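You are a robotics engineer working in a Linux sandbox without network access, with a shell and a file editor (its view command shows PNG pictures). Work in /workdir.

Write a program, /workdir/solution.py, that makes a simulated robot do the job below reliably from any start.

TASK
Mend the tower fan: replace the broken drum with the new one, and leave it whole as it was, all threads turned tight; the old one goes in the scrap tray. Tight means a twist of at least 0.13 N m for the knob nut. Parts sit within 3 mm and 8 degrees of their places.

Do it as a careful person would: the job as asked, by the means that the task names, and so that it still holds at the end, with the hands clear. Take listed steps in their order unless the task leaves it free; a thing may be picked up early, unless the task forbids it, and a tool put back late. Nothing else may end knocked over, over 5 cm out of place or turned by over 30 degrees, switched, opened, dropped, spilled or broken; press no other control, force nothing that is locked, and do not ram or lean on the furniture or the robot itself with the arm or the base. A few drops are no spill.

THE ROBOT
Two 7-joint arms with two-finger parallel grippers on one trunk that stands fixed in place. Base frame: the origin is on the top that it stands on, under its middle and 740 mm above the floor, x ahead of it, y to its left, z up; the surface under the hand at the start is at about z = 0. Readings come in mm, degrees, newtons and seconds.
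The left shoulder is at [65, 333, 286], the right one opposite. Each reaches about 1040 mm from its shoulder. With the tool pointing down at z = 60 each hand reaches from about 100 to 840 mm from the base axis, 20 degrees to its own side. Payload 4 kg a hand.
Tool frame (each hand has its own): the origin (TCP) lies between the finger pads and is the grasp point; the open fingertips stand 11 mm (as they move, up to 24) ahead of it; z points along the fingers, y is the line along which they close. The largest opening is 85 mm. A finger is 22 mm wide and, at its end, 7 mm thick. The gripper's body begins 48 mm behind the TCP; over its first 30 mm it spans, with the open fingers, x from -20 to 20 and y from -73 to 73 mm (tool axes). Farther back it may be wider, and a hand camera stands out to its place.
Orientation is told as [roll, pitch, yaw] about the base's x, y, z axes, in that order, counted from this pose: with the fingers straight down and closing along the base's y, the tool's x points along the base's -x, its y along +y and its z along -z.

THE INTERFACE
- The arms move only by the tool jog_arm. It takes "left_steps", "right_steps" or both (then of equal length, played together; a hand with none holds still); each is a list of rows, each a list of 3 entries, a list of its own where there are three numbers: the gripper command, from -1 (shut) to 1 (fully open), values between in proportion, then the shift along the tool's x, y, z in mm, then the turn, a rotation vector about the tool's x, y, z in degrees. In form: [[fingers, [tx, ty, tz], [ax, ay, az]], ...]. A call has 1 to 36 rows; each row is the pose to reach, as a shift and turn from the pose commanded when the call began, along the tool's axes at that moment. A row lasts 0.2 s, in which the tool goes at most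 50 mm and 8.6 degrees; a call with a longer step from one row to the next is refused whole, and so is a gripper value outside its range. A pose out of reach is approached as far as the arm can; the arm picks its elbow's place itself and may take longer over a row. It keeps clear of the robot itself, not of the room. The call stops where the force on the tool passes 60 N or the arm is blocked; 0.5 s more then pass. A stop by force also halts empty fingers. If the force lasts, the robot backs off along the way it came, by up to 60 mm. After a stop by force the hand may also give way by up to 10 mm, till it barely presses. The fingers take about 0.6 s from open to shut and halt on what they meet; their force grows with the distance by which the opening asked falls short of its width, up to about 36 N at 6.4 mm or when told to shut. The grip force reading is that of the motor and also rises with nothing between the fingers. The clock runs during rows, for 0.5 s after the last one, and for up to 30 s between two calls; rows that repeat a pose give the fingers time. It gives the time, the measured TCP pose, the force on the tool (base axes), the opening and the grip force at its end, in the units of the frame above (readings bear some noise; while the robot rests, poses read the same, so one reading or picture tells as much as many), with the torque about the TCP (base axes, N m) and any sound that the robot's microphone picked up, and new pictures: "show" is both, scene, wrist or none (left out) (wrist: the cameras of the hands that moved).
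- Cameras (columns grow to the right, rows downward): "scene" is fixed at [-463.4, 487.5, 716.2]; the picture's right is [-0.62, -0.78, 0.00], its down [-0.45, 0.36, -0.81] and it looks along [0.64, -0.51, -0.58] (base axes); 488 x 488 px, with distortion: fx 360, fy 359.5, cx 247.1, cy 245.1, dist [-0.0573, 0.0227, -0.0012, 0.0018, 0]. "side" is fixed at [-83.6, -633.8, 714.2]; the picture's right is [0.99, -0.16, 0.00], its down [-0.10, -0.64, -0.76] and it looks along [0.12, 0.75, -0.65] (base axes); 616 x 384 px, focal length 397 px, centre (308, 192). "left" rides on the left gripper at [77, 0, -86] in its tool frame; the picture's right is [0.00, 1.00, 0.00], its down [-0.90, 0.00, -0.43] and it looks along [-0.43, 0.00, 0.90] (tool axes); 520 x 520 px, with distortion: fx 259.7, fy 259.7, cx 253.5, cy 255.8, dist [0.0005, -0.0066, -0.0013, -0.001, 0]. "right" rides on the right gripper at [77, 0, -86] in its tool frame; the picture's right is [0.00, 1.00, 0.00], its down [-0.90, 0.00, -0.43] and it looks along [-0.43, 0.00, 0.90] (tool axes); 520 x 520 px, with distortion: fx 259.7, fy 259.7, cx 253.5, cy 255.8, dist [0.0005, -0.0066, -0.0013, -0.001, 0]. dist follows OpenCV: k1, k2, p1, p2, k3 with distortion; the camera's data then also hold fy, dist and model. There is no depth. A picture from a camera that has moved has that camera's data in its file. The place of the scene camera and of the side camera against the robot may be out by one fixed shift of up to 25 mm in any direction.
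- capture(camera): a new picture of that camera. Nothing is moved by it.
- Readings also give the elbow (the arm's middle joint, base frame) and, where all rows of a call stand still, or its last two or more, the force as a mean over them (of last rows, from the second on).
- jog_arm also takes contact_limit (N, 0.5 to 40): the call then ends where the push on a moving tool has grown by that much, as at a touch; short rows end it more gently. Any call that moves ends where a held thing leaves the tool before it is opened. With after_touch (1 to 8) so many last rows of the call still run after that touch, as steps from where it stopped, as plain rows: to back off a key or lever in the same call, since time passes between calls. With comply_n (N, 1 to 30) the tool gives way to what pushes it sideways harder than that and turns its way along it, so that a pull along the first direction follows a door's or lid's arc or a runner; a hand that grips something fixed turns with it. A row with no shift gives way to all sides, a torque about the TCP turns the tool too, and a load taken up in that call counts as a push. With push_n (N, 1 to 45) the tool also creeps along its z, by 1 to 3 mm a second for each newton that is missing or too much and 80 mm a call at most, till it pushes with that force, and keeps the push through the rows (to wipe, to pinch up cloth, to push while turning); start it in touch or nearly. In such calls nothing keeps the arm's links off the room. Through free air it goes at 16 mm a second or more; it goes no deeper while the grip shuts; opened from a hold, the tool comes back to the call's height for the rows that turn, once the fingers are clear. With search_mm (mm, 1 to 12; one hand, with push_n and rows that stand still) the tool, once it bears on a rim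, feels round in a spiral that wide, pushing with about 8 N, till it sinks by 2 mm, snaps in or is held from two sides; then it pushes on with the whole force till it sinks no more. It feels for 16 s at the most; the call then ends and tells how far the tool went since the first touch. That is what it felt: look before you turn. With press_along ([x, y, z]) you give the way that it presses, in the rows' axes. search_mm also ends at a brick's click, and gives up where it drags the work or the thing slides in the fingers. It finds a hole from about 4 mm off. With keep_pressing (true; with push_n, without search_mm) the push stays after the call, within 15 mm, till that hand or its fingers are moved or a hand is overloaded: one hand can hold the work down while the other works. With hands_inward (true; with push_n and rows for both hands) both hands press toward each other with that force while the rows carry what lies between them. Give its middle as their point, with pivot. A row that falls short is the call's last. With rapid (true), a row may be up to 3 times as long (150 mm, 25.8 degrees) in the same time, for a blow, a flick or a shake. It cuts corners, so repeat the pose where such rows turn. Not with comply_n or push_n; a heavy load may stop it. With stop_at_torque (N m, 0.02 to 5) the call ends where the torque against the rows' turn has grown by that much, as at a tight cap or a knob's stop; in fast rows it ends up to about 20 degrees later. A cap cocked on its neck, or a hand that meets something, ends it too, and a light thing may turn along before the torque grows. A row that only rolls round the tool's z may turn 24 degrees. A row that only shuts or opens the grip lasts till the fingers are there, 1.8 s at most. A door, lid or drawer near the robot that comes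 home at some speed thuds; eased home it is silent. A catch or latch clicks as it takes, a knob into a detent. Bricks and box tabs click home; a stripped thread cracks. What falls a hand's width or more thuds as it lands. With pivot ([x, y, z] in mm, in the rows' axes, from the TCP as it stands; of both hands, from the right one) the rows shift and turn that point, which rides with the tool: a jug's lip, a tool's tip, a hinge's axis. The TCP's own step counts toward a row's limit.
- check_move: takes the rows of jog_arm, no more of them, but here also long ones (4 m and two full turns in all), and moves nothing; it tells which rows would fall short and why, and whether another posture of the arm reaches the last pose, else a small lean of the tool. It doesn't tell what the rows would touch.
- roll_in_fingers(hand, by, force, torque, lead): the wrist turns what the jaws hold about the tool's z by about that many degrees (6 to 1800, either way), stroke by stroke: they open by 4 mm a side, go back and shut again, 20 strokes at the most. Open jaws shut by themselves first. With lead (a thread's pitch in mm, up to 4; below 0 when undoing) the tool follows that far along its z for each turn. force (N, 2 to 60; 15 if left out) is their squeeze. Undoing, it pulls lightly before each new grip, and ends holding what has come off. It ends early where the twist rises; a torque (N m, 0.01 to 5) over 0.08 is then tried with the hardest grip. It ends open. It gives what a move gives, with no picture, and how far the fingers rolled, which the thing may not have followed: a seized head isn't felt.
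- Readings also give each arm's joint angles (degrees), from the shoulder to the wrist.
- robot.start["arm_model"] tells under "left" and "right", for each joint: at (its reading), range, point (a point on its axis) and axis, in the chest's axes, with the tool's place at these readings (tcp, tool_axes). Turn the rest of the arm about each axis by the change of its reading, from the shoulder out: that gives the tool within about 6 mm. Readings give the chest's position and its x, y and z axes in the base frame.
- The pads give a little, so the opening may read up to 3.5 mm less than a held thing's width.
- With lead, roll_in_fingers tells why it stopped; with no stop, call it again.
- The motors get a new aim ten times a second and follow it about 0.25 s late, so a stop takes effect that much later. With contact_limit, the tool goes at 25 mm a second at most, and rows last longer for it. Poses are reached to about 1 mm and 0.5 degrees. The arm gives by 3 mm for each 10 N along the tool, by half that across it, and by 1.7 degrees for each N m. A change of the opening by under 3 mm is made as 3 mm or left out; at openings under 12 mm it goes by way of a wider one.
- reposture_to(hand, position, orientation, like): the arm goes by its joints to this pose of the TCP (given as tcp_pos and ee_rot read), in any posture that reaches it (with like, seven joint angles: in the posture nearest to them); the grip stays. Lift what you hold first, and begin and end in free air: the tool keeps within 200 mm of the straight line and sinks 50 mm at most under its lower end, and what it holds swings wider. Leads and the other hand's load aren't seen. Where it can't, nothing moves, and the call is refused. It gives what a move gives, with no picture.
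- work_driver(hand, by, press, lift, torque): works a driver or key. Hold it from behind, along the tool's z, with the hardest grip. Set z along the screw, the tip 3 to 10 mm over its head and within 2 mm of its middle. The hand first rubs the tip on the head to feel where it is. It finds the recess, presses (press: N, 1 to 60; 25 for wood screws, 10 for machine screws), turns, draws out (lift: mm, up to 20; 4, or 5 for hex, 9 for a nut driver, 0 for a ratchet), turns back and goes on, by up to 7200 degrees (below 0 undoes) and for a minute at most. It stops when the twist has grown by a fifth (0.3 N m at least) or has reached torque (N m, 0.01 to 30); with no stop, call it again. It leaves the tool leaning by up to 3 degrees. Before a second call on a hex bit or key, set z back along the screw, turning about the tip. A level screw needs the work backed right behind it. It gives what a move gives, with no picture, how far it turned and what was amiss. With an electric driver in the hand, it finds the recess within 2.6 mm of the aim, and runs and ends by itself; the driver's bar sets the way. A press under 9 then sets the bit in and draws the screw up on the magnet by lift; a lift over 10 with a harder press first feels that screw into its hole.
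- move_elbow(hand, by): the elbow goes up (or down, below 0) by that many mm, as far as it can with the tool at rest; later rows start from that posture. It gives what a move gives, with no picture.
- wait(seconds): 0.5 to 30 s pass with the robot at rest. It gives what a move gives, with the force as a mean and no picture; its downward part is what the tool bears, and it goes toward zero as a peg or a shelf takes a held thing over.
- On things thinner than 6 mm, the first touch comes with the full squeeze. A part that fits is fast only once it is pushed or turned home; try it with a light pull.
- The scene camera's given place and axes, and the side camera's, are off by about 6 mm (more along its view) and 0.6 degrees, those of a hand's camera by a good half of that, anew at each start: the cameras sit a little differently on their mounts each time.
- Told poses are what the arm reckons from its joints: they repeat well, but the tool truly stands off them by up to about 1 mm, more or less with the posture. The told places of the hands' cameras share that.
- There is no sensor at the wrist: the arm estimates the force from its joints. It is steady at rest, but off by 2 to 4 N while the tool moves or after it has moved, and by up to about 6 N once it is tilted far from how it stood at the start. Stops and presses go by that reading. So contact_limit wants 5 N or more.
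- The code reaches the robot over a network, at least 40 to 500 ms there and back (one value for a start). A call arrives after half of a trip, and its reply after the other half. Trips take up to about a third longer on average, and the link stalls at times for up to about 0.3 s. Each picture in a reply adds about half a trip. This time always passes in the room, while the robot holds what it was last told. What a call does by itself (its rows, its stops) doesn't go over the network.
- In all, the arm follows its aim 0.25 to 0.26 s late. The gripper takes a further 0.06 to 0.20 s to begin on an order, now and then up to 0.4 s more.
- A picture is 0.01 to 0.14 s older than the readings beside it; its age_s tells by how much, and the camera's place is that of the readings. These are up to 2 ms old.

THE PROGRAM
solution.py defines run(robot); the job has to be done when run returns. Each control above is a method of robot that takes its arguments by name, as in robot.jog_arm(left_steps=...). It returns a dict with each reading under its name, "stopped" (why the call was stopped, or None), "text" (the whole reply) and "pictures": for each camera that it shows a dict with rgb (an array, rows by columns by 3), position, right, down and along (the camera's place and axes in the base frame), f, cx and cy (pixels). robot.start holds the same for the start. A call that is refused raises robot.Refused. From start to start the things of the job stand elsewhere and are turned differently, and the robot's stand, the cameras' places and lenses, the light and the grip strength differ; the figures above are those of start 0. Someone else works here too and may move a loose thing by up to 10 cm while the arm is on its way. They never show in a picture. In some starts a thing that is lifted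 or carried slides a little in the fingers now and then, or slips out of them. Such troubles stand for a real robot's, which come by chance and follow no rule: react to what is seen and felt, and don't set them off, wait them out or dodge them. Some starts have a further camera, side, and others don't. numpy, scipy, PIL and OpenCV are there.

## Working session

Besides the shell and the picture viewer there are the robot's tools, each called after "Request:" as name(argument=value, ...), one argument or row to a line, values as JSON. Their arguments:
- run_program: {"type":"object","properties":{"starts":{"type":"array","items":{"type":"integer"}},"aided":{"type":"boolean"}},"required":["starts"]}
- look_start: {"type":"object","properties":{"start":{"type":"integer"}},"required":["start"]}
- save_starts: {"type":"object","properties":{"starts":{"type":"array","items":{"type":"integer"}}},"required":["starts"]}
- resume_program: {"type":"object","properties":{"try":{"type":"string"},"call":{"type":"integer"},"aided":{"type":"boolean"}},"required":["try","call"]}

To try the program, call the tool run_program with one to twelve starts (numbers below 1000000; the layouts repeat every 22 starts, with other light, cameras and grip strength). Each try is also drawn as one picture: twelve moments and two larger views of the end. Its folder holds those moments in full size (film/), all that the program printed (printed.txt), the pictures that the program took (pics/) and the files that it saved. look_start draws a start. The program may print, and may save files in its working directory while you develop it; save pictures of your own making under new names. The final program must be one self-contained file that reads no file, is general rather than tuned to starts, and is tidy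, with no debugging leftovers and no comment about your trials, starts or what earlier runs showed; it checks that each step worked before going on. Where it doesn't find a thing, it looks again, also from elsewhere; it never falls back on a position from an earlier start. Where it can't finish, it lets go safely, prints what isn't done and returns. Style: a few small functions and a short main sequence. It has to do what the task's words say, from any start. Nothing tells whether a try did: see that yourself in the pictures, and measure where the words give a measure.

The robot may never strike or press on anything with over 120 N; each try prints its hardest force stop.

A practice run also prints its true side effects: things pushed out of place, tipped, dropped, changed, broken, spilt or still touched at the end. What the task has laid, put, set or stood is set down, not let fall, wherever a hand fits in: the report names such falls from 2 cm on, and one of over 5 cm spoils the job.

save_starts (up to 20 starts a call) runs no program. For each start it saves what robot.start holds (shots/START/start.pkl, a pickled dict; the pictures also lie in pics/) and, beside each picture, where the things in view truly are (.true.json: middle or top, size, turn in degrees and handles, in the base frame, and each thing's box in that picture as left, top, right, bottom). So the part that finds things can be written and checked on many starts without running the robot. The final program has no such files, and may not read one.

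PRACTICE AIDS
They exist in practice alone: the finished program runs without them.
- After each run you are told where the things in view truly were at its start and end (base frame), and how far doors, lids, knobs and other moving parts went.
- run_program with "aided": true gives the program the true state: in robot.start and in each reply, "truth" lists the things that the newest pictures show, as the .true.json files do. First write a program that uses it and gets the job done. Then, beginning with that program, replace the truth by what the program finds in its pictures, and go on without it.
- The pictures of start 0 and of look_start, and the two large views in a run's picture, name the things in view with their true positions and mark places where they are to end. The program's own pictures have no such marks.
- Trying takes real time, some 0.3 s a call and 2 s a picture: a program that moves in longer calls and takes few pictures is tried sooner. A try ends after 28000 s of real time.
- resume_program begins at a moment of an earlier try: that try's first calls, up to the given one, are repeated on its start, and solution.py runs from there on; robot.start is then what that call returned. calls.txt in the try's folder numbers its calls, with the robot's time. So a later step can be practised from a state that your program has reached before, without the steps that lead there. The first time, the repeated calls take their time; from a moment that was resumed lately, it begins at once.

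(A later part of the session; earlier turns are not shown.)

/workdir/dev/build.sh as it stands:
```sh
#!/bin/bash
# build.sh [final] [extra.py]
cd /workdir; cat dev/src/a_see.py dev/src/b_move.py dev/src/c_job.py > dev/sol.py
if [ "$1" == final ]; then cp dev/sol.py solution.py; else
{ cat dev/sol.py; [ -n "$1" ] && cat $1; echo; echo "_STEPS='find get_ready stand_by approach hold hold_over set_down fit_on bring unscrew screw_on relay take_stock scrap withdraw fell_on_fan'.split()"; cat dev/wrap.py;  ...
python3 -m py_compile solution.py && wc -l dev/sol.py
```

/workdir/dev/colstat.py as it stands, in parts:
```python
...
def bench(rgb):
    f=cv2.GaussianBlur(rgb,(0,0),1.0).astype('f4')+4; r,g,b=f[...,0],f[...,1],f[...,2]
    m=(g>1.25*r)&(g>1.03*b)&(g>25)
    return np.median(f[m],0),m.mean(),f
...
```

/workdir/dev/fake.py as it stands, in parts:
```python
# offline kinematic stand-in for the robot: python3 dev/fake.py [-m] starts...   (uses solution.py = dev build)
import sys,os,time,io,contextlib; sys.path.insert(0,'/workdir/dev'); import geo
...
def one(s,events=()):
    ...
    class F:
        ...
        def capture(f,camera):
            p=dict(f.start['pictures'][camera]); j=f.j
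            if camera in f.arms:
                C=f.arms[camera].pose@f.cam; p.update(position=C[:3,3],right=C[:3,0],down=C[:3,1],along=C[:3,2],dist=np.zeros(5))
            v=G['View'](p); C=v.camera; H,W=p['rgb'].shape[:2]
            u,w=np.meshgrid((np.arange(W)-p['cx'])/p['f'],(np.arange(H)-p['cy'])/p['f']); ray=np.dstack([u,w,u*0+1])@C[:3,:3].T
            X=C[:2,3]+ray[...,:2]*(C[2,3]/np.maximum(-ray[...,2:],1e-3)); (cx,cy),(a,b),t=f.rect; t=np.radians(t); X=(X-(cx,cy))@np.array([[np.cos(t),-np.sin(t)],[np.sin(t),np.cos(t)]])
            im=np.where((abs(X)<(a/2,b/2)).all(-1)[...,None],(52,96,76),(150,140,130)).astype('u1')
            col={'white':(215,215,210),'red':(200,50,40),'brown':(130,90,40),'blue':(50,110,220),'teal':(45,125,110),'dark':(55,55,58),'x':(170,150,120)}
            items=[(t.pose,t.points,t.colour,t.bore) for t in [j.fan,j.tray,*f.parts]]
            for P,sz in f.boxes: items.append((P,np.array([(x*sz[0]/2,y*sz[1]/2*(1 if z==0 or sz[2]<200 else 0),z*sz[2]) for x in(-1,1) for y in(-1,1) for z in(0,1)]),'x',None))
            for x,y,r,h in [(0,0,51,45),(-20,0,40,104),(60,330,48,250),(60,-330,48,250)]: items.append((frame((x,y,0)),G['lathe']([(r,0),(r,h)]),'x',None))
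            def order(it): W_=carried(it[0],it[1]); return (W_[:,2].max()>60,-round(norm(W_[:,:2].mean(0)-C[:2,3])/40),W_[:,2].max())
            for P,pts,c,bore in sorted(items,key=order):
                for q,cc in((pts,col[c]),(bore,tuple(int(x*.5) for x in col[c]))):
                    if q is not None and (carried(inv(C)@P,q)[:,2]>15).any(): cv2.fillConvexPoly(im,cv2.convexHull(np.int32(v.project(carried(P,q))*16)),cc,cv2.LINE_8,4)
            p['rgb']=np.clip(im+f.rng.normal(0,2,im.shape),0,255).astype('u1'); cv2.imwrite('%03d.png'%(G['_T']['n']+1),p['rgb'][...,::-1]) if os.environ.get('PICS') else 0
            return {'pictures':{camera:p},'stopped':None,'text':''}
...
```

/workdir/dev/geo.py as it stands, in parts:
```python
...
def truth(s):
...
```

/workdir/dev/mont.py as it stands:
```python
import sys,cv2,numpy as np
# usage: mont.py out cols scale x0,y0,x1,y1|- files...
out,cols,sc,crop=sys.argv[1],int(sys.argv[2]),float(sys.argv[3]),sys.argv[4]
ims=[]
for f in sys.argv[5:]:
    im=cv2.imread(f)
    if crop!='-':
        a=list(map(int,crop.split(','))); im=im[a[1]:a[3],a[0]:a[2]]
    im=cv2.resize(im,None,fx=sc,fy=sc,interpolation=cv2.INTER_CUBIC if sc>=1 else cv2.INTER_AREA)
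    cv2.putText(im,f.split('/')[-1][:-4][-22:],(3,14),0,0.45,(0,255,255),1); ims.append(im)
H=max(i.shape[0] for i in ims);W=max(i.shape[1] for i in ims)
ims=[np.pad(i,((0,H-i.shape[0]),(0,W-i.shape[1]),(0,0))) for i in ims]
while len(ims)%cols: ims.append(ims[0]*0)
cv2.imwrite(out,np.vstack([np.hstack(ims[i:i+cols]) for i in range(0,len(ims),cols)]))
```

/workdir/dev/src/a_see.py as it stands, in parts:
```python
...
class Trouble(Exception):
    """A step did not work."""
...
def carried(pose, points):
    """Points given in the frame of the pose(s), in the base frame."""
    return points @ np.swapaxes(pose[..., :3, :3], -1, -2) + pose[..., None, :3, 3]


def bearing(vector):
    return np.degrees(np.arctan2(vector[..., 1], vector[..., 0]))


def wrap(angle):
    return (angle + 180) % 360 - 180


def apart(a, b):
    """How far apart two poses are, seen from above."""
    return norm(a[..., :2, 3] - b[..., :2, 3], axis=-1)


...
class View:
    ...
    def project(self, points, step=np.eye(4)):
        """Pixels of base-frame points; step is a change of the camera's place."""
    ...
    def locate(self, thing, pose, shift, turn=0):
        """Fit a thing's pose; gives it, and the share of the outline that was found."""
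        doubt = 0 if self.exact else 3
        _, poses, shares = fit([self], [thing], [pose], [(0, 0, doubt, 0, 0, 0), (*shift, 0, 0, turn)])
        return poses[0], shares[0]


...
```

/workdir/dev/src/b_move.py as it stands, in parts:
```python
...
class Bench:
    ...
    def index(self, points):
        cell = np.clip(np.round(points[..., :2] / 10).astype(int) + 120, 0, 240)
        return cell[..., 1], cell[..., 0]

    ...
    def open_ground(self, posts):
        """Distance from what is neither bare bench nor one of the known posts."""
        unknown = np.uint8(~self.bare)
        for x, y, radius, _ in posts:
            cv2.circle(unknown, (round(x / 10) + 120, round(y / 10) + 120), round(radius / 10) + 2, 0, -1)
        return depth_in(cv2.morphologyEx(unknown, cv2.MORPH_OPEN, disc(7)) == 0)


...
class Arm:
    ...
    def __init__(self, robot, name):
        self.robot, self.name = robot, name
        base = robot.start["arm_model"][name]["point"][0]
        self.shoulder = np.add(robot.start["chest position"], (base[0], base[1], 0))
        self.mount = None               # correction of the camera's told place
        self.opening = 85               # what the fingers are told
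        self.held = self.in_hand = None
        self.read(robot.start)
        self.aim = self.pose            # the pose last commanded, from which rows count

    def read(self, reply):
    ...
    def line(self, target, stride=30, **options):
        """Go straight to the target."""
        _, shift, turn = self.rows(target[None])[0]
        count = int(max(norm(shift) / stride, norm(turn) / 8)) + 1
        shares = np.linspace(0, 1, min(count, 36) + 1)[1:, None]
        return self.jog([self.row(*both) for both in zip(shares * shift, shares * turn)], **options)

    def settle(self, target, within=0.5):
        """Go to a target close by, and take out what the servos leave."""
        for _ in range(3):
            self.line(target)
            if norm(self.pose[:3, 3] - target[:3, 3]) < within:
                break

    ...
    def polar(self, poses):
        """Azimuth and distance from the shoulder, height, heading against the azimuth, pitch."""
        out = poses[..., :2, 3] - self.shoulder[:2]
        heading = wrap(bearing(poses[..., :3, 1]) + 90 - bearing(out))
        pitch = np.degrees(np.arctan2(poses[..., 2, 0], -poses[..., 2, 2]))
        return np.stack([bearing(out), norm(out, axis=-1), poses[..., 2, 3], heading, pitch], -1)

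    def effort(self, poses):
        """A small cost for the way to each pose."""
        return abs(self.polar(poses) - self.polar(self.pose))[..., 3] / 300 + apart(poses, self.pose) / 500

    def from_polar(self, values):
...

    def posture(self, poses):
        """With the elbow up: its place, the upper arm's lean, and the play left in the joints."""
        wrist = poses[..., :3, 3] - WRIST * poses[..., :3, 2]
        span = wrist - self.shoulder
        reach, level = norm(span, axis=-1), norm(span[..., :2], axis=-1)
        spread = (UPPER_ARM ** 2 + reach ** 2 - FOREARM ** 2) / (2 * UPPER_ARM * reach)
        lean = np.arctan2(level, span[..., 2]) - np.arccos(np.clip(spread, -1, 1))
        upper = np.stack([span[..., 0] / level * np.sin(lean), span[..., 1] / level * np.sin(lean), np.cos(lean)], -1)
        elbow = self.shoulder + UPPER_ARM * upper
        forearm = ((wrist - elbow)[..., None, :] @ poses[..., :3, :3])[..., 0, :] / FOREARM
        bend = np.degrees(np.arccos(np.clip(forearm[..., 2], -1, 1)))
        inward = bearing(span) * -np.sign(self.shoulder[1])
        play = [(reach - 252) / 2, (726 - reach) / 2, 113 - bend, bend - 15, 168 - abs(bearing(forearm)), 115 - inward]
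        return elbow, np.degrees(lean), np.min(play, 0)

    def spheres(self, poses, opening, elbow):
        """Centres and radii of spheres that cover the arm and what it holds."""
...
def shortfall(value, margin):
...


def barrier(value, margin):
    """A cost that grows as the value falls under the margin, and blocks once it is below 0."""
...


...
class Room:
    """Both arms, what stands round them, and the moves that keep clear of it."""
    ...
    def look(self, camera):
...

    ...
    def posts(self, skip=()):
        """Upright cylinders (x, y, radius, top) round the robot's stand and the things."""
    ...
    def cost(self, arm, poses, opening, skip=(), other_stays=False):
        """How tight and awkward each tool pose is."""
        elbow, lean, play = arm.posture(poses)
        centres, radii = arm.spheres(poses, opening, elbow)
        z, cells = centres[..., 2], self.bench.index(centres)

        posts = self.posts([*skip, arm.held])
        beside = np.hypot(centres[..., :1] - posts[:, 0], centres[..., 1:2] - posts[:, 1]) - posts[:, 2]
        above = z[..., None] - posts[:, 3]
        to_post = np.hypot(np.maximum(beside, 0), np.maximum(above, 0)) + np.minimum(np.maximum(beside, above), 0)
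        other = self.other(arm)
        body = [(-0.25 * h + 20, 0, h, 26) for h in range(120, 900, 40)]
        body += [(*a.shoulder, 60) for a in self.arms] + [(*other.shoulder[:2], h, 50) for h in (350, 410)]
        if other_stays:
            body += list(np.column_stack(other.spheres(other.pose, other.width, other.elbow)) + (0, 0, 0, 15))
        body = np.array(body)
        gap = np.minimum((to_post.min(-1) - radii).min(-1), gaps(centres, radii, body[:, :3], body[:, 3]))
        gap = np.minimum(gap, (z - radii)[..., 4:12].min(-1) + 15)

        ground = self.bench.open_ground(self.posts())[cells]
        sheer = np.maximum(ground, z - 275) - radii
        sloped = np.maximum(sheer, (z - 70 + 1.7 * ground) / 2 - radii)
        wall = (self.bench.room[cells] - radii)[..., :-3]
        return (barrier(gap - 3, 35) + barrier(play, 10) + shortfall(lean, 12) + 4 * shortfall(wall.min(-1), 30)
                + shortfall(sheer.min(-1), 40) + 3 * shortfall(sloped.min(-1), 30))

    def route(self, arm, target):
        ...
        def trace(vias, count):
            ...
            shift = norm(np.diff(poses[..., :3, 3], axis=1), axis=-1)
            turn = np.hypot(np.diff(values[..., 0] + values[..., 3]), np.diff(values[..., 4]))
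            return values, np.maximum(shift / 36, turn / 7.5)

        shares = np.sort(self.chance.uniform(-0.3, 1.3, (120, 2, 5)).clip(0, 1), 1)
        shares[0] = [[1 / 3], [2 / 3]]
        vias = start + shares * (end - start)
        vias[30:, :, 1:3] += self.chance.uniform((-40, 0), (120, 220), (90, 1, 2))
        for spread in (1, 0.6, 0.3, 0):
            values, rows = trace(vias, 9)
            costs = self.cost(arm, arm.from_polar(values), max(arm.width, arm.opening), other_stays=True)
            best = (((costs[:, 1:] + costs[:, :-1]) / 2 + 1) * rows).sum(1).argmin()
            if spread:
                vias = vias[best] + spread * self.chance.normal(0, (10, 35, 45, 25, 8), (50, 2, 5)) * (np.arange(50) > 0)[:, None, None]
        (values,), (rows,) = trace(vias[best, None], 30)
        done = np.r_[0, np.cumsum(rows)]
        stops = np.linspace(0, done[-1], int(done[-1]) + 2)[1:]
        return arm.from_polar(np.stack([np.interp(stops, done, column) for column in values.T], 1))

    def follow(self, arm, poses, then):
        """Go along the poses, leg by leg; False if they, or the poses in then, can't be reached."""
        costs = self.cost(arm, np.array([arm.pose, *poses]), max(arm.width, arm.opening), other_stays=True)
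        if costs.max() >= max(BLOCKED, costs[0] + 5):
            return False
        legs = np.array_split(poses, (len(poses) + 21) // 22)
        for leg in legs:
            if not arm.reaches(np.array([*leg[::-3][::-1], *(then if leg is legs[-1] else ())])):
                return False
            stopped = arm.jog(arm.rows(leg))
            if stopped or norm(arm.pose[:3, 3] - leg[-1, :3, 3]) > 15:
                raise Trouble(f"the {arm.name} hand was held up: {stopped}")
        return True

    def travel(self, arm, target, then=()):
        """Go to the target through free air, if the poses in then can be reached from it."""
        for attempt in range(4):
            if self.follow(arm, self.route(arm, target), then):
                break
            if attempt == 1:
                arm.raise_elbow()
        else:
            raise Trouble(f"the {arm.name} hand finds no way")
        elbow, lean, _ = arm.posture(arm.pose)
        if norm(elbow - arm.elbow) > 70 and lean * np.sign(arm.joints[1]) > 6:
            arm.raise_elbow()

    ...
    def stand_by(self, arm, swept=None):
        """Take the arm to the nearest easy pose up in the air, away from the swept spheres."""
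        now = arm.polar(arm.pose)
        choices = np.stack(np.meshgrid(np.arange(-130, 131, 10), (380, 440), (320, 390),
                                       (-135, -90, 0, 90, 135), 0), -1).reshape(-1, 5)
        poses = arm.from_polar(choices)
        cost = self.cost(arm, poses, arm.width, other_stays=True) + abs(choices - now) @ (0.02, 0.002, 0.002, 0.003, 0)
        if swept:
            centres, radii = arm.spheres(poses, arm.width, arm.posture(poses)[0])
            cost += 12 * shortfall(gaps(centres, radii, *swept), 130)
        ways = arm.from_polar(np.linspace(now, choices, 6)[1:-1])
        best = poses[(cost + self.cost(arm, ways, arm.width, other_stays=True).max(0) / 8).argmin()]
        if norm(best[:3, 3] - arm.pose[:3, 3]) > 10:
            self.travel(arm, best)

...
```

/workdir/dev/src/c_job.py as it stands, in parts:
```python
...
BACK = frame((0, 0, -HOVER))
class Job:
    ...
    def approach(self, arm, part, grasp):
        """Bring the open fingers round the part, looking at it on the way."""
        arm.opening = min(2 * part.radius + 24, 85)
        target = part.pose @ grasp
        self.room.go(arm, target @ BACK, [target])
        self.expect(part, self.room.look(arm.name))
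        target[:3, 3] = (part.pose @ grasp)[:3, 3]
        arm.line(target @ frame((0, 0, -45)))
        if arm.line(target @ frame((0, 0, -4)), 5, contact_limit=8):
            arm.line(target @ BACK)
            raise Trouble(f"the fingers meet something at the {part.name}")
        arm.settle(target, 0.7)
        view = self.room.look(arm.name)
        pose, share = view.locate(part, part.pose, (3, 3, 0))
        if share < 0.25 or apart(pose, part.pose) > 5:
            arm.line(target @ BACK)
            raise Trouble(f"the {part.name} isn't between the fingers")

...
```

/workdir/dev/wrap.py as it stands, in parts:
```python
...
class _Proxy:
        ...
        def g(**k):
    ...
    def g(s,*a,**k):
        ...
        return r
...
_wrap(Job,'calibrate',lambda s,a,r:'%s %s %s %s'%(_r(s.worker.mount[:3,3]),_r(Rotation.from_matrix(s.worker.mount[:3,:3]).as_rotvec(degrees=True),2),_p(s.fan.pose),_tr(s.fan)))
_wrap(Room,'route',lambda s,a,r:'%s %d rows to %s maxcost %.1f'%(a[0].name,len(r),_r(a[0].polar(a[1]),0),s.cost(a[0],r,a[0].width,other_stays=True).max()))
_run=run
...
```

```bash
cd /workdir && python3 - <<'EOF'
p='dev/src/b_move.py'; s=open(p).read()
s=s.replace('''        """A small cost for the way to each pose."""
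        return abs(self.polar(poses) - self.polar(self.pose))[..., 3] / 300 + apart(poses, self.pose) / 500
''','''        """A small cost for the way to each pose, and a large one close to a dead end."""
        cost = abs(self.polar(poses) - self.polar(self.pose)) @ (1 / 100, 1 / 500, 0, 1 / 300, 0)
        for pose in self.dead_ends:
            cost += 20 * shortfall(norm((poses - pose)[..., :3, :] * (100, 100, 100, 1), axis=(-2, -1)), 120)
        return cost
''')
s=s.replace('''        self.held = self.in_hand = None
''','''        self.held = self.in_hand = None
        self.dead_ends = []             # poses that it failed to get to
''')
s=s.replace('''                raise Trouble(f"the {arm.name} hand was held up: {stopped}")
        return True''','''                arm.dead_ends += [poses[-1], *then]
                raise Trouble(f"the {arm.name} hand was held up: {stopped}")
        return True''')
s=s.replace('''        else:
            raise Trouble(f"the {arm.name} hand finds no way")''','''        else:
            arm.dead_ends += [target, *then]
            raise Trouble(f"the {arm.name} hand finds no way")''')
s=s.replace("168 - abs(bearing(forearm)), 115 - inward]","168 - abs(bearing(forearm)), 115 - inward]")
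s=s.replace('''        play = [(reach - 252) / 2,''','''        twist = wrap(bearing(poses[..., :2, 3] - self.shoulder[:2]) - bearing(span))
        play = [60 - abs(twist), (reach - 252) / 2,''')
s=s.replace("cost = self.cost(arm, poses, arm.width, other_stays=True) + abs(choices - now) @ (0.02, 0.002, 0.002, 0.003, 0)","cost = self.cost(arm, poses, arm.width, other_stays=True) + 1.5 * arm.effort(poses)")
s=s.replace('''        now = arm.polar(arm.pose)
        choices =''','''        choices =''')
s=s.replace("ways = arm.from_polar(np.linspace(now, choices, 6)[1:-1])","ways = arm.from_polar(np.linspace(arm.polar(arm.pose), choices, 6)[1:-1])")
open(p,'w').write(s)
p='dev/src/c_job.py'; s=open(p).read()
s=s.replace('''            arm.line(target @ BACK)
            raise Trouble(f"the fingers meet something at the {part.name}")
        arm.settle(target, 0.7)
        view = self.room.look(arm.name)
        pose, share = view.locate(part, part.pose, (3, 3, 0))
        if share < 0.25 or apart(pose, part.pose) > 5:''','''            arm.line(target @ BACK)
            arm.dead_ends.append(target)
            raise Trouble(f"the fingers meet something at the {part.name}")
        arm.settle(target, 0.7)
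        pose, share = self.room.look(arm.name).locate(part, part.pose, (3, 3, 0))
        if share < 0.15 or apart(pose, part.pose) > 6:''')
open(p,'w').write(s)
EOF
dev/build.sh && time dev/fk 0 2 3 4 5 8 9 10 12 13
```

```text
1134 dev/sol.py
0 OK t437 cpu29 lifts 9 {'play': (12, '#0'), 'fall': (25, '#84'), 'leaflet': (-5, '#146')} 
2 OK t422 cpu28 lifts 9 {'fall': (25, '#140')} 
3 OK t448 cpu25 lifts 9 {'leaflet': (7, '#162')} 
4 OK t429 cpu24 lifts 9 {'edge': (15, '#157')} 
5 OK t457 cpu27 lifts 9 {'leaflet': (11, '#152'), 'fall': (25, '#227')} 
8 OK t493 cpu24 lifts 8 {'fall': (25, '#132')} 
9 OK t395 cpu22 lifts 8 {} 
10 OK t448 cpu29 lifts 10 {'fall': (25, '#164')} 
12 OK t485 cpu23 lifts 9 {'fall': (25, '#118'), 'leaflet': (16, '#238'), 'play': (23, '#173')} 
13 OK t431 cpu25 lifts 9 {'fall': (25, '#204')} 
real	2m16.734s
user	4m9.148s
sys	0m9.226s
```

```bash
cd /workdir && awk '{n=substr($2,2)+0; if(n>=141&&n<=149)print}' fake/0/log.txt | cut -c1-190; echo; awk '{n=substr($2,2)+0; if(n>=159&&n<=164)print}' fake/3/log.txt | cut -c1-190; python3 - <<'EOF'
import sys; sys.path.insert(0,'dev'); import geo
for s in (0,3):
  print({n:(t['centre'],t['size'],t['yaw']) for n,t in geo.truth(s).items() if 'leaf' in n})
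EOF
```

```text
 195.5 #141    capture right
 195.5 #141    fit [('broken drum', '[349.5, -50.0, 0.0] y180.0 t0.0', 1.0)] 
 195.5 #141 = sight broken drum True [349.5, -50.0, 0.0] y180.0 t0.0  cpu 0.0
 195.5 #141 = plan broken drum cost 1.1 left [0.0, 0.0, 85.0] y-80.0 t0.0 cpu 0.1
 195.5 #141 > approach left broken drum 
 195.5 #141 > stand_by right 
 195.5 #141 = route right 12 rows to [0.0, 380.0, 390.0, 135.0, 0.0] maxcost 0.1 cpu 0.3
 198.6 #143    jog_ r 12  ([-137.2, -259.9, -235.0], [0.0, 0.0, 35.0]) -> [439.7, -329.9, 390.0] [0.0, 0.0, -45.0] F [0, 0, 0] Tz 0.0 w 65.6 q [0, 9, 0, 0, 0, 0, 135]  ['']
 198.6 #143 = route left 26 rows to [-53.0, 478.0, 155.0, 153.0, 0.0] maxcost 3.3 cpu 0.3
 201.9 #145    jog_ l 13  ([-28.4, -197.1, 52.7], [1.0, -1.0, 67.0]) -> [462.4, 156.5, 305.4] [-0.0, -1.4, -66.7] F [0, 0, 0] Tz 0.0 w 65.6 q [0, 18, 0, 0, 0, 0, -137]  ['']
 205.2 #147    jog_ l 13  ([-141.4, -185.4, 153.9], [0.0, 1.0, 13.0]) -> [349.5, -50.0, 155.0] [-0.0, 0.0, -80.0] F [0, 0, 0] Tz 0.0 w 65.6 q [0, 32, 0, 0, 0, 0, -153]  ['']
 205.2 #148    capture left
 205.2 #148    fit [('broken drum', '[349.7, -49.9, 0.0] y180.0 t0.0', 1.0)] dz2.7
 205.2 #148 = sight broken drum True [349.7, -49.9, 0.0] y180.0 t0.0  cpu 0.0
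 206.1 #149    jog_ l 1  ([0.0, 0.2, 25.0], [-0.0, -0.0, -0.0]) -> [349.6, -50.0, 130.0] [-0.0, 0.0, -80.0] F [0, 0, 0] Tz 0.0 w 65.6 q [0, 34, 0, 0, 0, 0, -153]  ['']

 229.7 #159    jog_ r 4  ([0.0, -0.0, -50.0], [0.0, 0.0, 0.0]) -> [224.5, 149.9, 135.0] [0.0, -0.0, -80.0] F [0, 0, 0] Tz 0.0 w 41.1 q [0, 36, 0, 0, 0, 0, 29]  ['']
 229.7 #159 > hold_over right in_tray
 229.7 #159 > stand_by left 
 229.7 #159 = route left 13 rows to [-100.0, 440.0, 390.0, 0.0, 0.0] maxcost 0.5 cpu 0.3
 233.0 #161    jog_ l 13  ([0.0, 0.0, -70.0], [-0.0, -0.0, -90.0]) -> [-16.4, -103.1, 390.0] [0.0, 0.0, 80.0] F [0, 0, 0] Tz 0.0 w 65.6 q [0, 17, 0, 0, 0, 0, 0]  ['']
 233.0 #161 = route right 33 rows to [-11.0, 310.0, 139.0, 32.0, 0.0] maxcost 1.1 cpu 0.3
 237.1 #163    jog_ r 17  ([-284.8, 207.2, -295.4], [-3.0, 7.0, 51.0]) -> [478.0, -94.6, 430.5] [0.0, 7.1, -131.5] F [0, 0, 0] Tz 0.0 w 41.1 q [0, 19, 0, 0, 0, 0, 19]  ['']
{'tower fan leaflet': ([393.0, 262.0, 133.0], [420.0, 193.0, 265.0], -74.0)}
{'tower fan leaflet': ([395.0, -86.0, 133.0], [420.0, 193.0, 265.0], -49.0)}
```

```bash
cd /workdir && python3 - <<'EOF'
p='dev/src/b_move.py'; s=open(p).read()
s=s.replace("best = (((costs[:, 1:] + costs[:, :-1]) / 2 + 1) * rows).sum(1).argmin()","best = ((2 * (costs[:, 1:] + costs[:, :-1]) + 1) * rows).sum(1).argmin()")
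s=s.replace('''        return (barrier(gap - 3, 35) + barrier(play, 10) + shortfall(lean, 12) + 4 * shortfall(wall.min(-1), 30)
                + shortfall(sheer.min(-1), 40) + 3 * shortfall(sloped.min(-1), 30))''','''        aloft = (poses[..., 2, 3] / 450) ** 2 + shortfall(ground[..., :2].min(-1), 60) / 4 if arm.held else 0
        return (barrier(gap - 3, 35) + barrier(play, 10) + shortfall(lean, 12) + 4 * shortfall(wall.min(-1), 30)
                + shortfall(sheer.min(-1), 45) + 3 * shortfall(sloped.min(-1), 30) + aloft)''')
open(p,'w').write(s)
EOF
dev/build.sh && time dev/fk 0 3 5 12 14 15 16 17 18 19 20 6
```

```text
1135 dev/sol.py
0 OK t438 cpu37 lifts 9 {'play': (12, '#0'), 'fall': (25, '#221'), 'leaflet': (-5, '#146')} 
3 OK t447 cpu38 lifts 9 {'leaflet': (3, '#162'), 'fall': (25, '#226')} 
5 OK t457 cpu34 lifts 9 {'fall': (25, '#208'), 'leaflet': (18, '#160')} 
12 OK t486 cpu32 lifts 9 {'fall': (25, '#118'), 'leaflet': (16, '#238'), 'play': (23, '#173')} 
14 OK t435 cpu36 lifts 9 {'fall': (25, '#209')} 
15 OK t433 cpu36 lifts 9 {'play': (20, '#0'), 'fall': (25, '#163')} 
16 OK t397 cpu26 lifts 8 {'play': (21, '#0')} 
17 FAIL t328 cpu42 lifts 8 {'play': (11, '#0'), 'fall': (25, '#222')} Trouble: the knob nut isn't where it was | Trouble: the knob nut isn't where it was | Trouble: the knob nut isn't where it was | Trouble: the knob nut isn't where it was | Trouble: the knob nut isn't where it was | Trouble: the knob nut isn't where it was | Not done: screw the knob nut tight, check the scrap tray | 
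18 FAIL t372 cpu35 lifts 8 {'fall': (25, '#132')} Trouble: the knob nut isn't where it was | Trouble: the knob nut isn't where it was | Trouble: the knob nut isn't where it was | Trouble: the knob nut isn't where it was | Trouble: the knob nut isn't where it was | Trouble: the knob nut isn't where it was | Not done: screw the knob nut tight, check the scrap tray | 
19 OK t403 cpu22 lifts 8 {'fall': (25, '#195')} 
20 OK t495 cpu26 lifts 9 {'fall': (25, '#132')} 
6 OK t415 cpu23 lifts 8 {'edge': (-39, '#0'), 'play': (15, '#2'), 'arms': (24, '#131'), 'fall': (25, '#170')} 
real	3m16.533s
user	6m14.598s
sys	0m11.693s
```

```bash
cd /workdir && grep -n -A14 "> screw_on" fake/17/log.txt | head -44 | cut -c1-170; awk '{n=substr($2,2)+0; if(n>=143&&n<=147)print}' fake/0/log.txt | cut -c1-190
```

```text
409: 293.0 #225 > screw_on
410- 293.0 #225 > bring knob nut on_fan
411- 293.0 #225 = plan knob nut cost 0.8 right [0.0, 0.0, 27.5] y130.0 t0.0 cpu 0.0
412- 293.0 #225 > approach right knob nut 
413- 293.0 #225 = route right 7 rows to [73.0, 579.0, 98.0, -123.0, 0.0] maxcost 0.4 cpu 0.4
414- 295.1 #227    jog_ r 7  ([-111.9, -106.9, 121.5], [0.0, 0.0, 4.0]) -> [225.5, 225.4, 97.5] [-0.0, 0.0, 130.0] F [0, 0, 0] Tz 0.0 w 55.2 q [0, 48, 0, 0, 0, 0, -123]  
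415- 295.1 #228    capture right
416- 295.1 #228    fit [('knob nut', '[225.4, 225.4, 0.0] y180.0 t0.0', 0.42)] 
417- 295.1 #228    fit [('knob nut', '[225.4, 225.4, 0.0] y0.0 t0.0', 0.42)] 
418- 295.1 #228 = sight knob nut False [225.5, 225.3, 0.0] y180.0 t0.0  cpu 0.1
419- 295.1 #228 ! TROUBLE in approach the knob nut isn't where it was
420- 297.0 #229    jog_ r 6  ([-0.0, -0.0, -100.0], [0.0, 0.0, -0.0]) -> [225.5, 225.4, 197.5] [-0.0, 0.0, 130.0] F [0, 0, 0] Tz 0.0 w 55.2 q [0, 42, 0, 0, 0, 0, -123]  [
421- 297.0 #229 > take_stock
422- 297.0 #230    capture scene
423- 297.0 #231    capture right
--
432: 298.5 #236 > screw_on
433- 298.5 #236 > bring knob nut on_fan
434- 298.5 #236 = plan knob nut cost 0.4 right [0.0, 0.0, 27.5] y130.0 t0.0 cpu 0.0
435- 298.5 #236 > approach right knob nut 
436- 298.5 #236 = route right 9 rows to [73.0, 579.0, 98.0, -123.0, 0.0] maxcost 0.4 cpu 0.3
437- 301.0 #238    jog_ r 9  ([-2.2, 6.8, 222.5], [0.0, 0.0, 0.0]) -> [225.4, 225.3, 97.5] [0.0, -0.0, 130.0] F [0, 0, 0] Tz 0.0 w 55.2 q [0, 48, 0, 0, 0, 0, -123]  ['']
438- 301.0 #239    capture right
439- 301.0 #239    fit [('knob nut', '[225.4, 225.4, 0.0] y180.0 t0.0', 0.42)] 
440- 301.0 #239    fit [('knob nut', '[225.4, 225.4, 0.0] y0.0 t0.0', 0.42)] 
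441- 301.0 #239 = sight knob nut False [225.4, 225.3, 0.0] y180.0 t0.0  cpu 0.1
442- 301.0 #239 ! TROUBLE in approach the knob nut isn't where it was
443- 302.9 #240    jog_ r 6  ([0.0, 0.0, -100.0], [0.0, 0.0, -0.0]) -> [225.4, 225.3, 197.5] [0.0, 0.0, 130.0] F [0, 0, 0] Tz 0.0 w 55.2 q [0, 42, 0, 0, 0, 0, -123]  ['']
444- 302.9 #240 > take_stock
445- 302.9 #241    capture scene
446- 302.9 #242    capture right
--
455: 304.4 #247 > screw_on
456- 304.4 #247 > bring knob nut on_fan
457- 304.4 #247 = plan knob nut cost 0.4 right [0.0, 0.0, 27.5] y130.0 t0.0 cpu 0.0
458- 304.4 #247 > approach right knob nut 
459- 304.4 #247 = route right 7 rows to [73.0, 579.0, 98.0, -123.0, 0.0] maxcost 0.4 cpu 0.3
460- 306.5 #249    jog_ r 7  ([5.5, -2.4, 222.5], [0.0, 0.0, 0.0]) -> [225.4, 225.4, 97.5] [0.0, 0.0, 130.0] F [0, 0, 0] Tz 0.0 w 55.2 q [0, 48, 0, 0, 0, 0, -123]  ['']
461- 306.5 #250    capture right
462- 306.5 #250    fit [('knob nut', '[225.4, 225.4, 0.0] y180.0 t0.0', 0.41)] 
463- 306.5 #250    fit [('knob nut', '[225.4, 225.4, 0.0] y0.0 t0.0', 0.41)] 
464- 306.5 #250 = sight knob nut False [225.4, 225.4, 0.0] y180.0 t0.0  cpu 0.1
465- 306.5 #250 ! TROUBLE in approach the knob nut isn't where it was
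466- 308.4 #251    jog_ r 6  ([-0.0, -0.0, -100.0], [0.0, 0.0, -0.0]) -> [225.4, 225.4, 197.5] [0.0, 0.0, 130.0] F [0, 0, 0] Tz 0.0 w 55.2 q [0, 42, 0, 0, 0, 0, -123]  ['
 199.2 #143    jog_ r 13  ([-90.1, -279.8, -235.0], [0.0, 0.0, 45.0]) -> [439.7, -329.9, 390.0] [0.0, 0.0, -45.0] F [0, 0, 0] Tz 0.0 w 65.6 q [0, 9, 0, 0, 0, 0, 135]  ['']
 199.2 #143 = route left 26 rows to [-53.0, 478.0, 155.0, 153.0, 0.0] maxcost 3.0 cpu 0.4
 202.5 #145    jog_ l 13  ([-28.3, -197.2, 52.7], [1.0, -1.0, 67.0]) -> [462.4, 156.5, 305.4] [-0.0, -1.4, -66.7] F [0, 0, 0] Tz 0.0 w 65.6 q [0, 18, 0, 0, 0, 0, -137]  ['']
 205.8 #147    jog_ l 13  ([-141.4, -185.5, 153.9], [0.0, 1.0, 13.0]) -> [349.4, -50.1, 155.0] [-0.0, 0.0, -80.0] F [0, 0, 0] Tz 0.0 w 65.6 q [0, 32, 0, 0, 0, 0, -153]  ['']
```

```bash
cd /workdir && sed -i "s|'%s %d rows to %s maxcost %.1f'%(a\[0\].name,len(r),_r(a\[0\].polar(a\[1\]),0),s.cost(a\[0\],r,a\[0\].width,other_stays=True).max())|'%s %d rows to %s cost %s z %s'%(a[0].name,len(r),_r(a[0].polar(a[1]),0),_r(s.cost(a[0],r[::-3][::-1],a[0].width,other_stays=True)),np.round(r[::-3,2,3][::-1]).astype(int).tolist())|" dev/wrap.py && dev/build.sh && PICS=1 dev/fk 0 17 >/dev/null; grep "#143 = route" fake/0/log.txt | cut -c1-250; python3 dev/mont.py pics/m.png 3 0.8 - fake/17/228.png fake/0/148.png start0/pics/000_left.png
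```

```text
1135 dev/sol.py
 199.2 #143 = route left 26 rows to [-53.0, 478.0, 155.0, 153.0, 0.0] cost [0.0, 0.0, 0.0, 0.0, 1.3, 1.4, 1.4, 0.1, 0.2] z [410, 433, 385, 337, 290, 243, 198, 160, 155] cpu 0.3
```

View /workdir/pics/m.png

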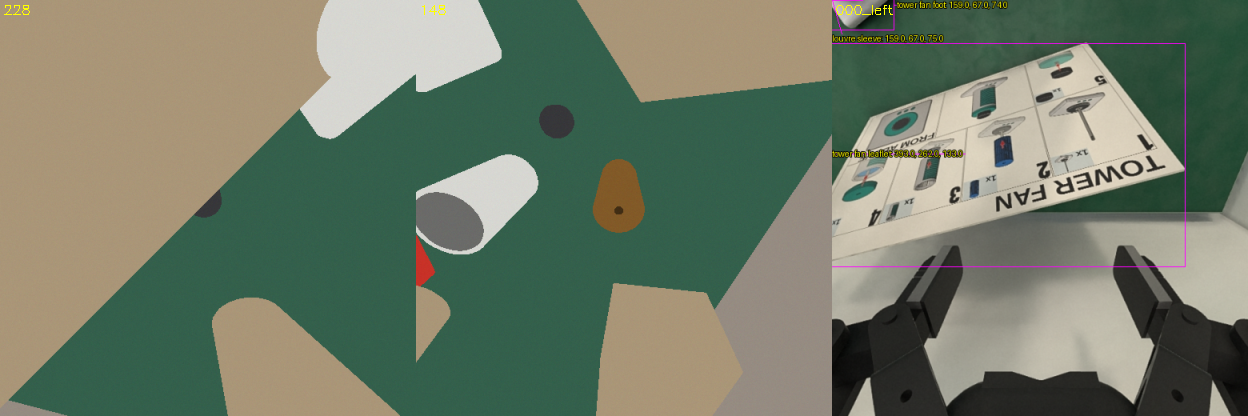

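```bash
cd /workdir && cat > /tmp/dbg.py <<'EOF'
_route=Room.route
def _dbg(s,arm,target):
    r=_route(s,arm,target)
    if _T['n']==143:
        el,lean,play=arm.posture(r); c,rad=arm.spheres(r,arm.width,el); cells=s.bench.index(c); g=s.bench.open_ground(s.posts()); z=c[...,2]
        sheer=(np.maximum(g[cells],z-275)-rad).min(-1); wall=(s.bench.room[cells]-rad)[...,:-3].min(-1)
        for p,a,b,k in zip(r,sheer,wall,s.cost(arm,r,arm.width,other_stays=True)): print(p[:3,3].round(),round(a),round(b),round(k,1),file=open('/tmp/dbg.txt','a'))
        im=np.dstack([s.bench.bare*255,(g>0)*255,(s.bench.room>0)*120]).astype('u1')
        for p in r: im[s.bench.index(p[:3,3])]=(0,0,255)
        cv2.imwrite('/workdir/pics/m.png',cv2.resize(im[60:190,80:200][::-1],None,fx=5,fy=5,interpolation=0))
    return r
Room.route=_dbg
EOF
rm -f /tmp/dbg.txt; dev/build.sh /tmp/dbg.py; dev/fk 0 >/dev/null; tail -26 /tmp/dbg.txt | sed -n '8,24p'
```

```text
1135 dev/sol.py
[484. 309. 385.] 89 28 0.0
[484. 278. 369.] 73 28 0.0
[482. 247. 353.] 57 28 0.0
[478. 217. 337.] 41 28 0.0
[471. 186. 321.] 25 28 0.3
[462. 157. 305.] 9 38 0.6
[452. 127. 290.] -6 48 1.3
[439.  99. 274.] -22 58 2.2
[424.  72. 259.] -33 68 3.0
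[407.  45. 243.] -8 88 1.4
[388.  20. 228.] 14 108 0.5
[368.  -3. 213.] 7 128 0.7
[346. -26. 198.] -8 148 1.4
[323. -47. 182.] 13 168 0.5
[298. -66. 167.] 41 198 0.0
[297. -70. 160.] 55 198 0.1
[315. -64. 158.] 41 178 0.0
```

View /workdir/pics/m.png

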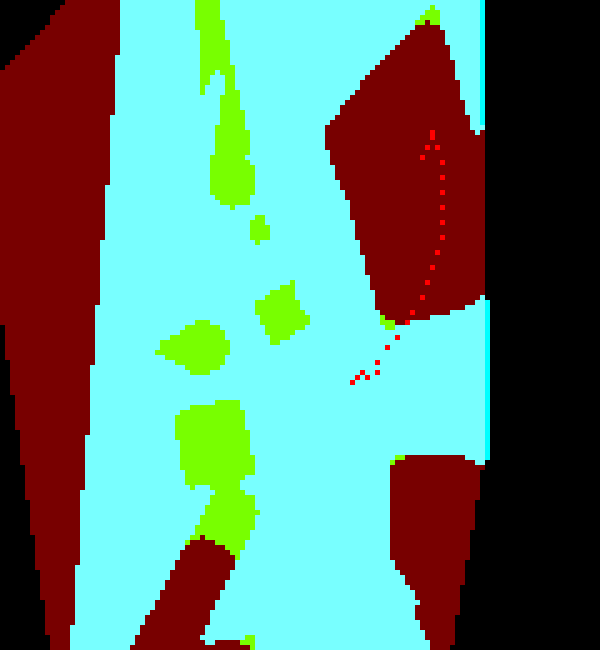

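```bash
cd /workdir && python3 - <<'EOF'
p='dev/src/b_move.py'; s=open(p).read()
old=s[s.index("        for spread in (1, 0.6, 0.3, 0):"):s.index("        done = np.r_[0, np.cumsum(rows)]")]
new='''        for spread in np.linspace(2, 0, 10):
            values, rows = trace(vias, 9)
            costs = self.cost(arm, arm.from_polar(values), max(arm.width, arm.opening), other_stays=True)
            best = vias[((2 * (costs[:, 1:] + costs[:, :-1]) + 1) * rows).sum(1).argmin()]
            steps = self.chance.normal(0, (10, 35, 45, 25, 8), (40, 2, 5)) * (self.chance.random((40, 2, 5)) < 0.4)
            vias = np.array([best, *(best + spread * steps)])
        (values,), (rows,) = trace(vias[:1], 30)
'''
s=s.replace(old,new)
open(p,'w').write(s)
p='dev/fake.py'; s=open(p).read()
s=s.replace("if q is not None and (carried(inv(C)@P,q)[:,2]>15).any(): cv2.fillConvexPoly(im,cv2.convexHull(np.int32(v.project(carried(P,q))*16)),cc,cv2.LINE_8,4)",
"""if q is None: continue
                    if len(q)==8: q=(q[:,None,None]+(q[None]-q[:,None])[:,:,None]*np.linspace(0,1,12)[:,None]).reshape(-1,3)
                    l=carried(inv(C)@P,q); q=q[(l[:,2]>15)&(abs(l[:,:2]).max(1)<1.6*l[:,2])]
                    if len(q)>2: cv2.fillConvexPoly(im,cv2.convexHull(np.int32(v.project(carried(P,q))*16)),cc,cv2.LINE_8,4)""")
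open(p,'w').write(s)
EOF
dev/build.sh && time dev/fk 0 3 5 12 17 18 7 21
```

```text
1135 dev/sol.py
0 OK t437 cpu35 lifts 9 {'play': (12, '#0'), 'fall': (25, '#84')} 
3 OK t444 cpu35 lifts 9 {'leaflet': (5, '#162')} 
5 OK t449 cpu36 lifts 9 {'fall': (25, '#227')} 
12 OK t486 cpu34 lifts 9 {'fall': (25, '#118'), 'play': (24, '#174')} 
17 OK t440 cpu29 lifts 9 {'play': (11, '#0')} 
18 OK t530 cpu31 lifts 9 {'fall': (25, '#273')} 
7 OK t556 cpu40 lifts 10 {'fall': (25, '#160')} Trouble: the scrap tray is not to be found | Trouble: the scrap tray isn't where it was | 
21 OK t519 cpu31 lifts 9 {} 
real	2m20.354s
user	4m19.365s
sys	0m10.797s
```

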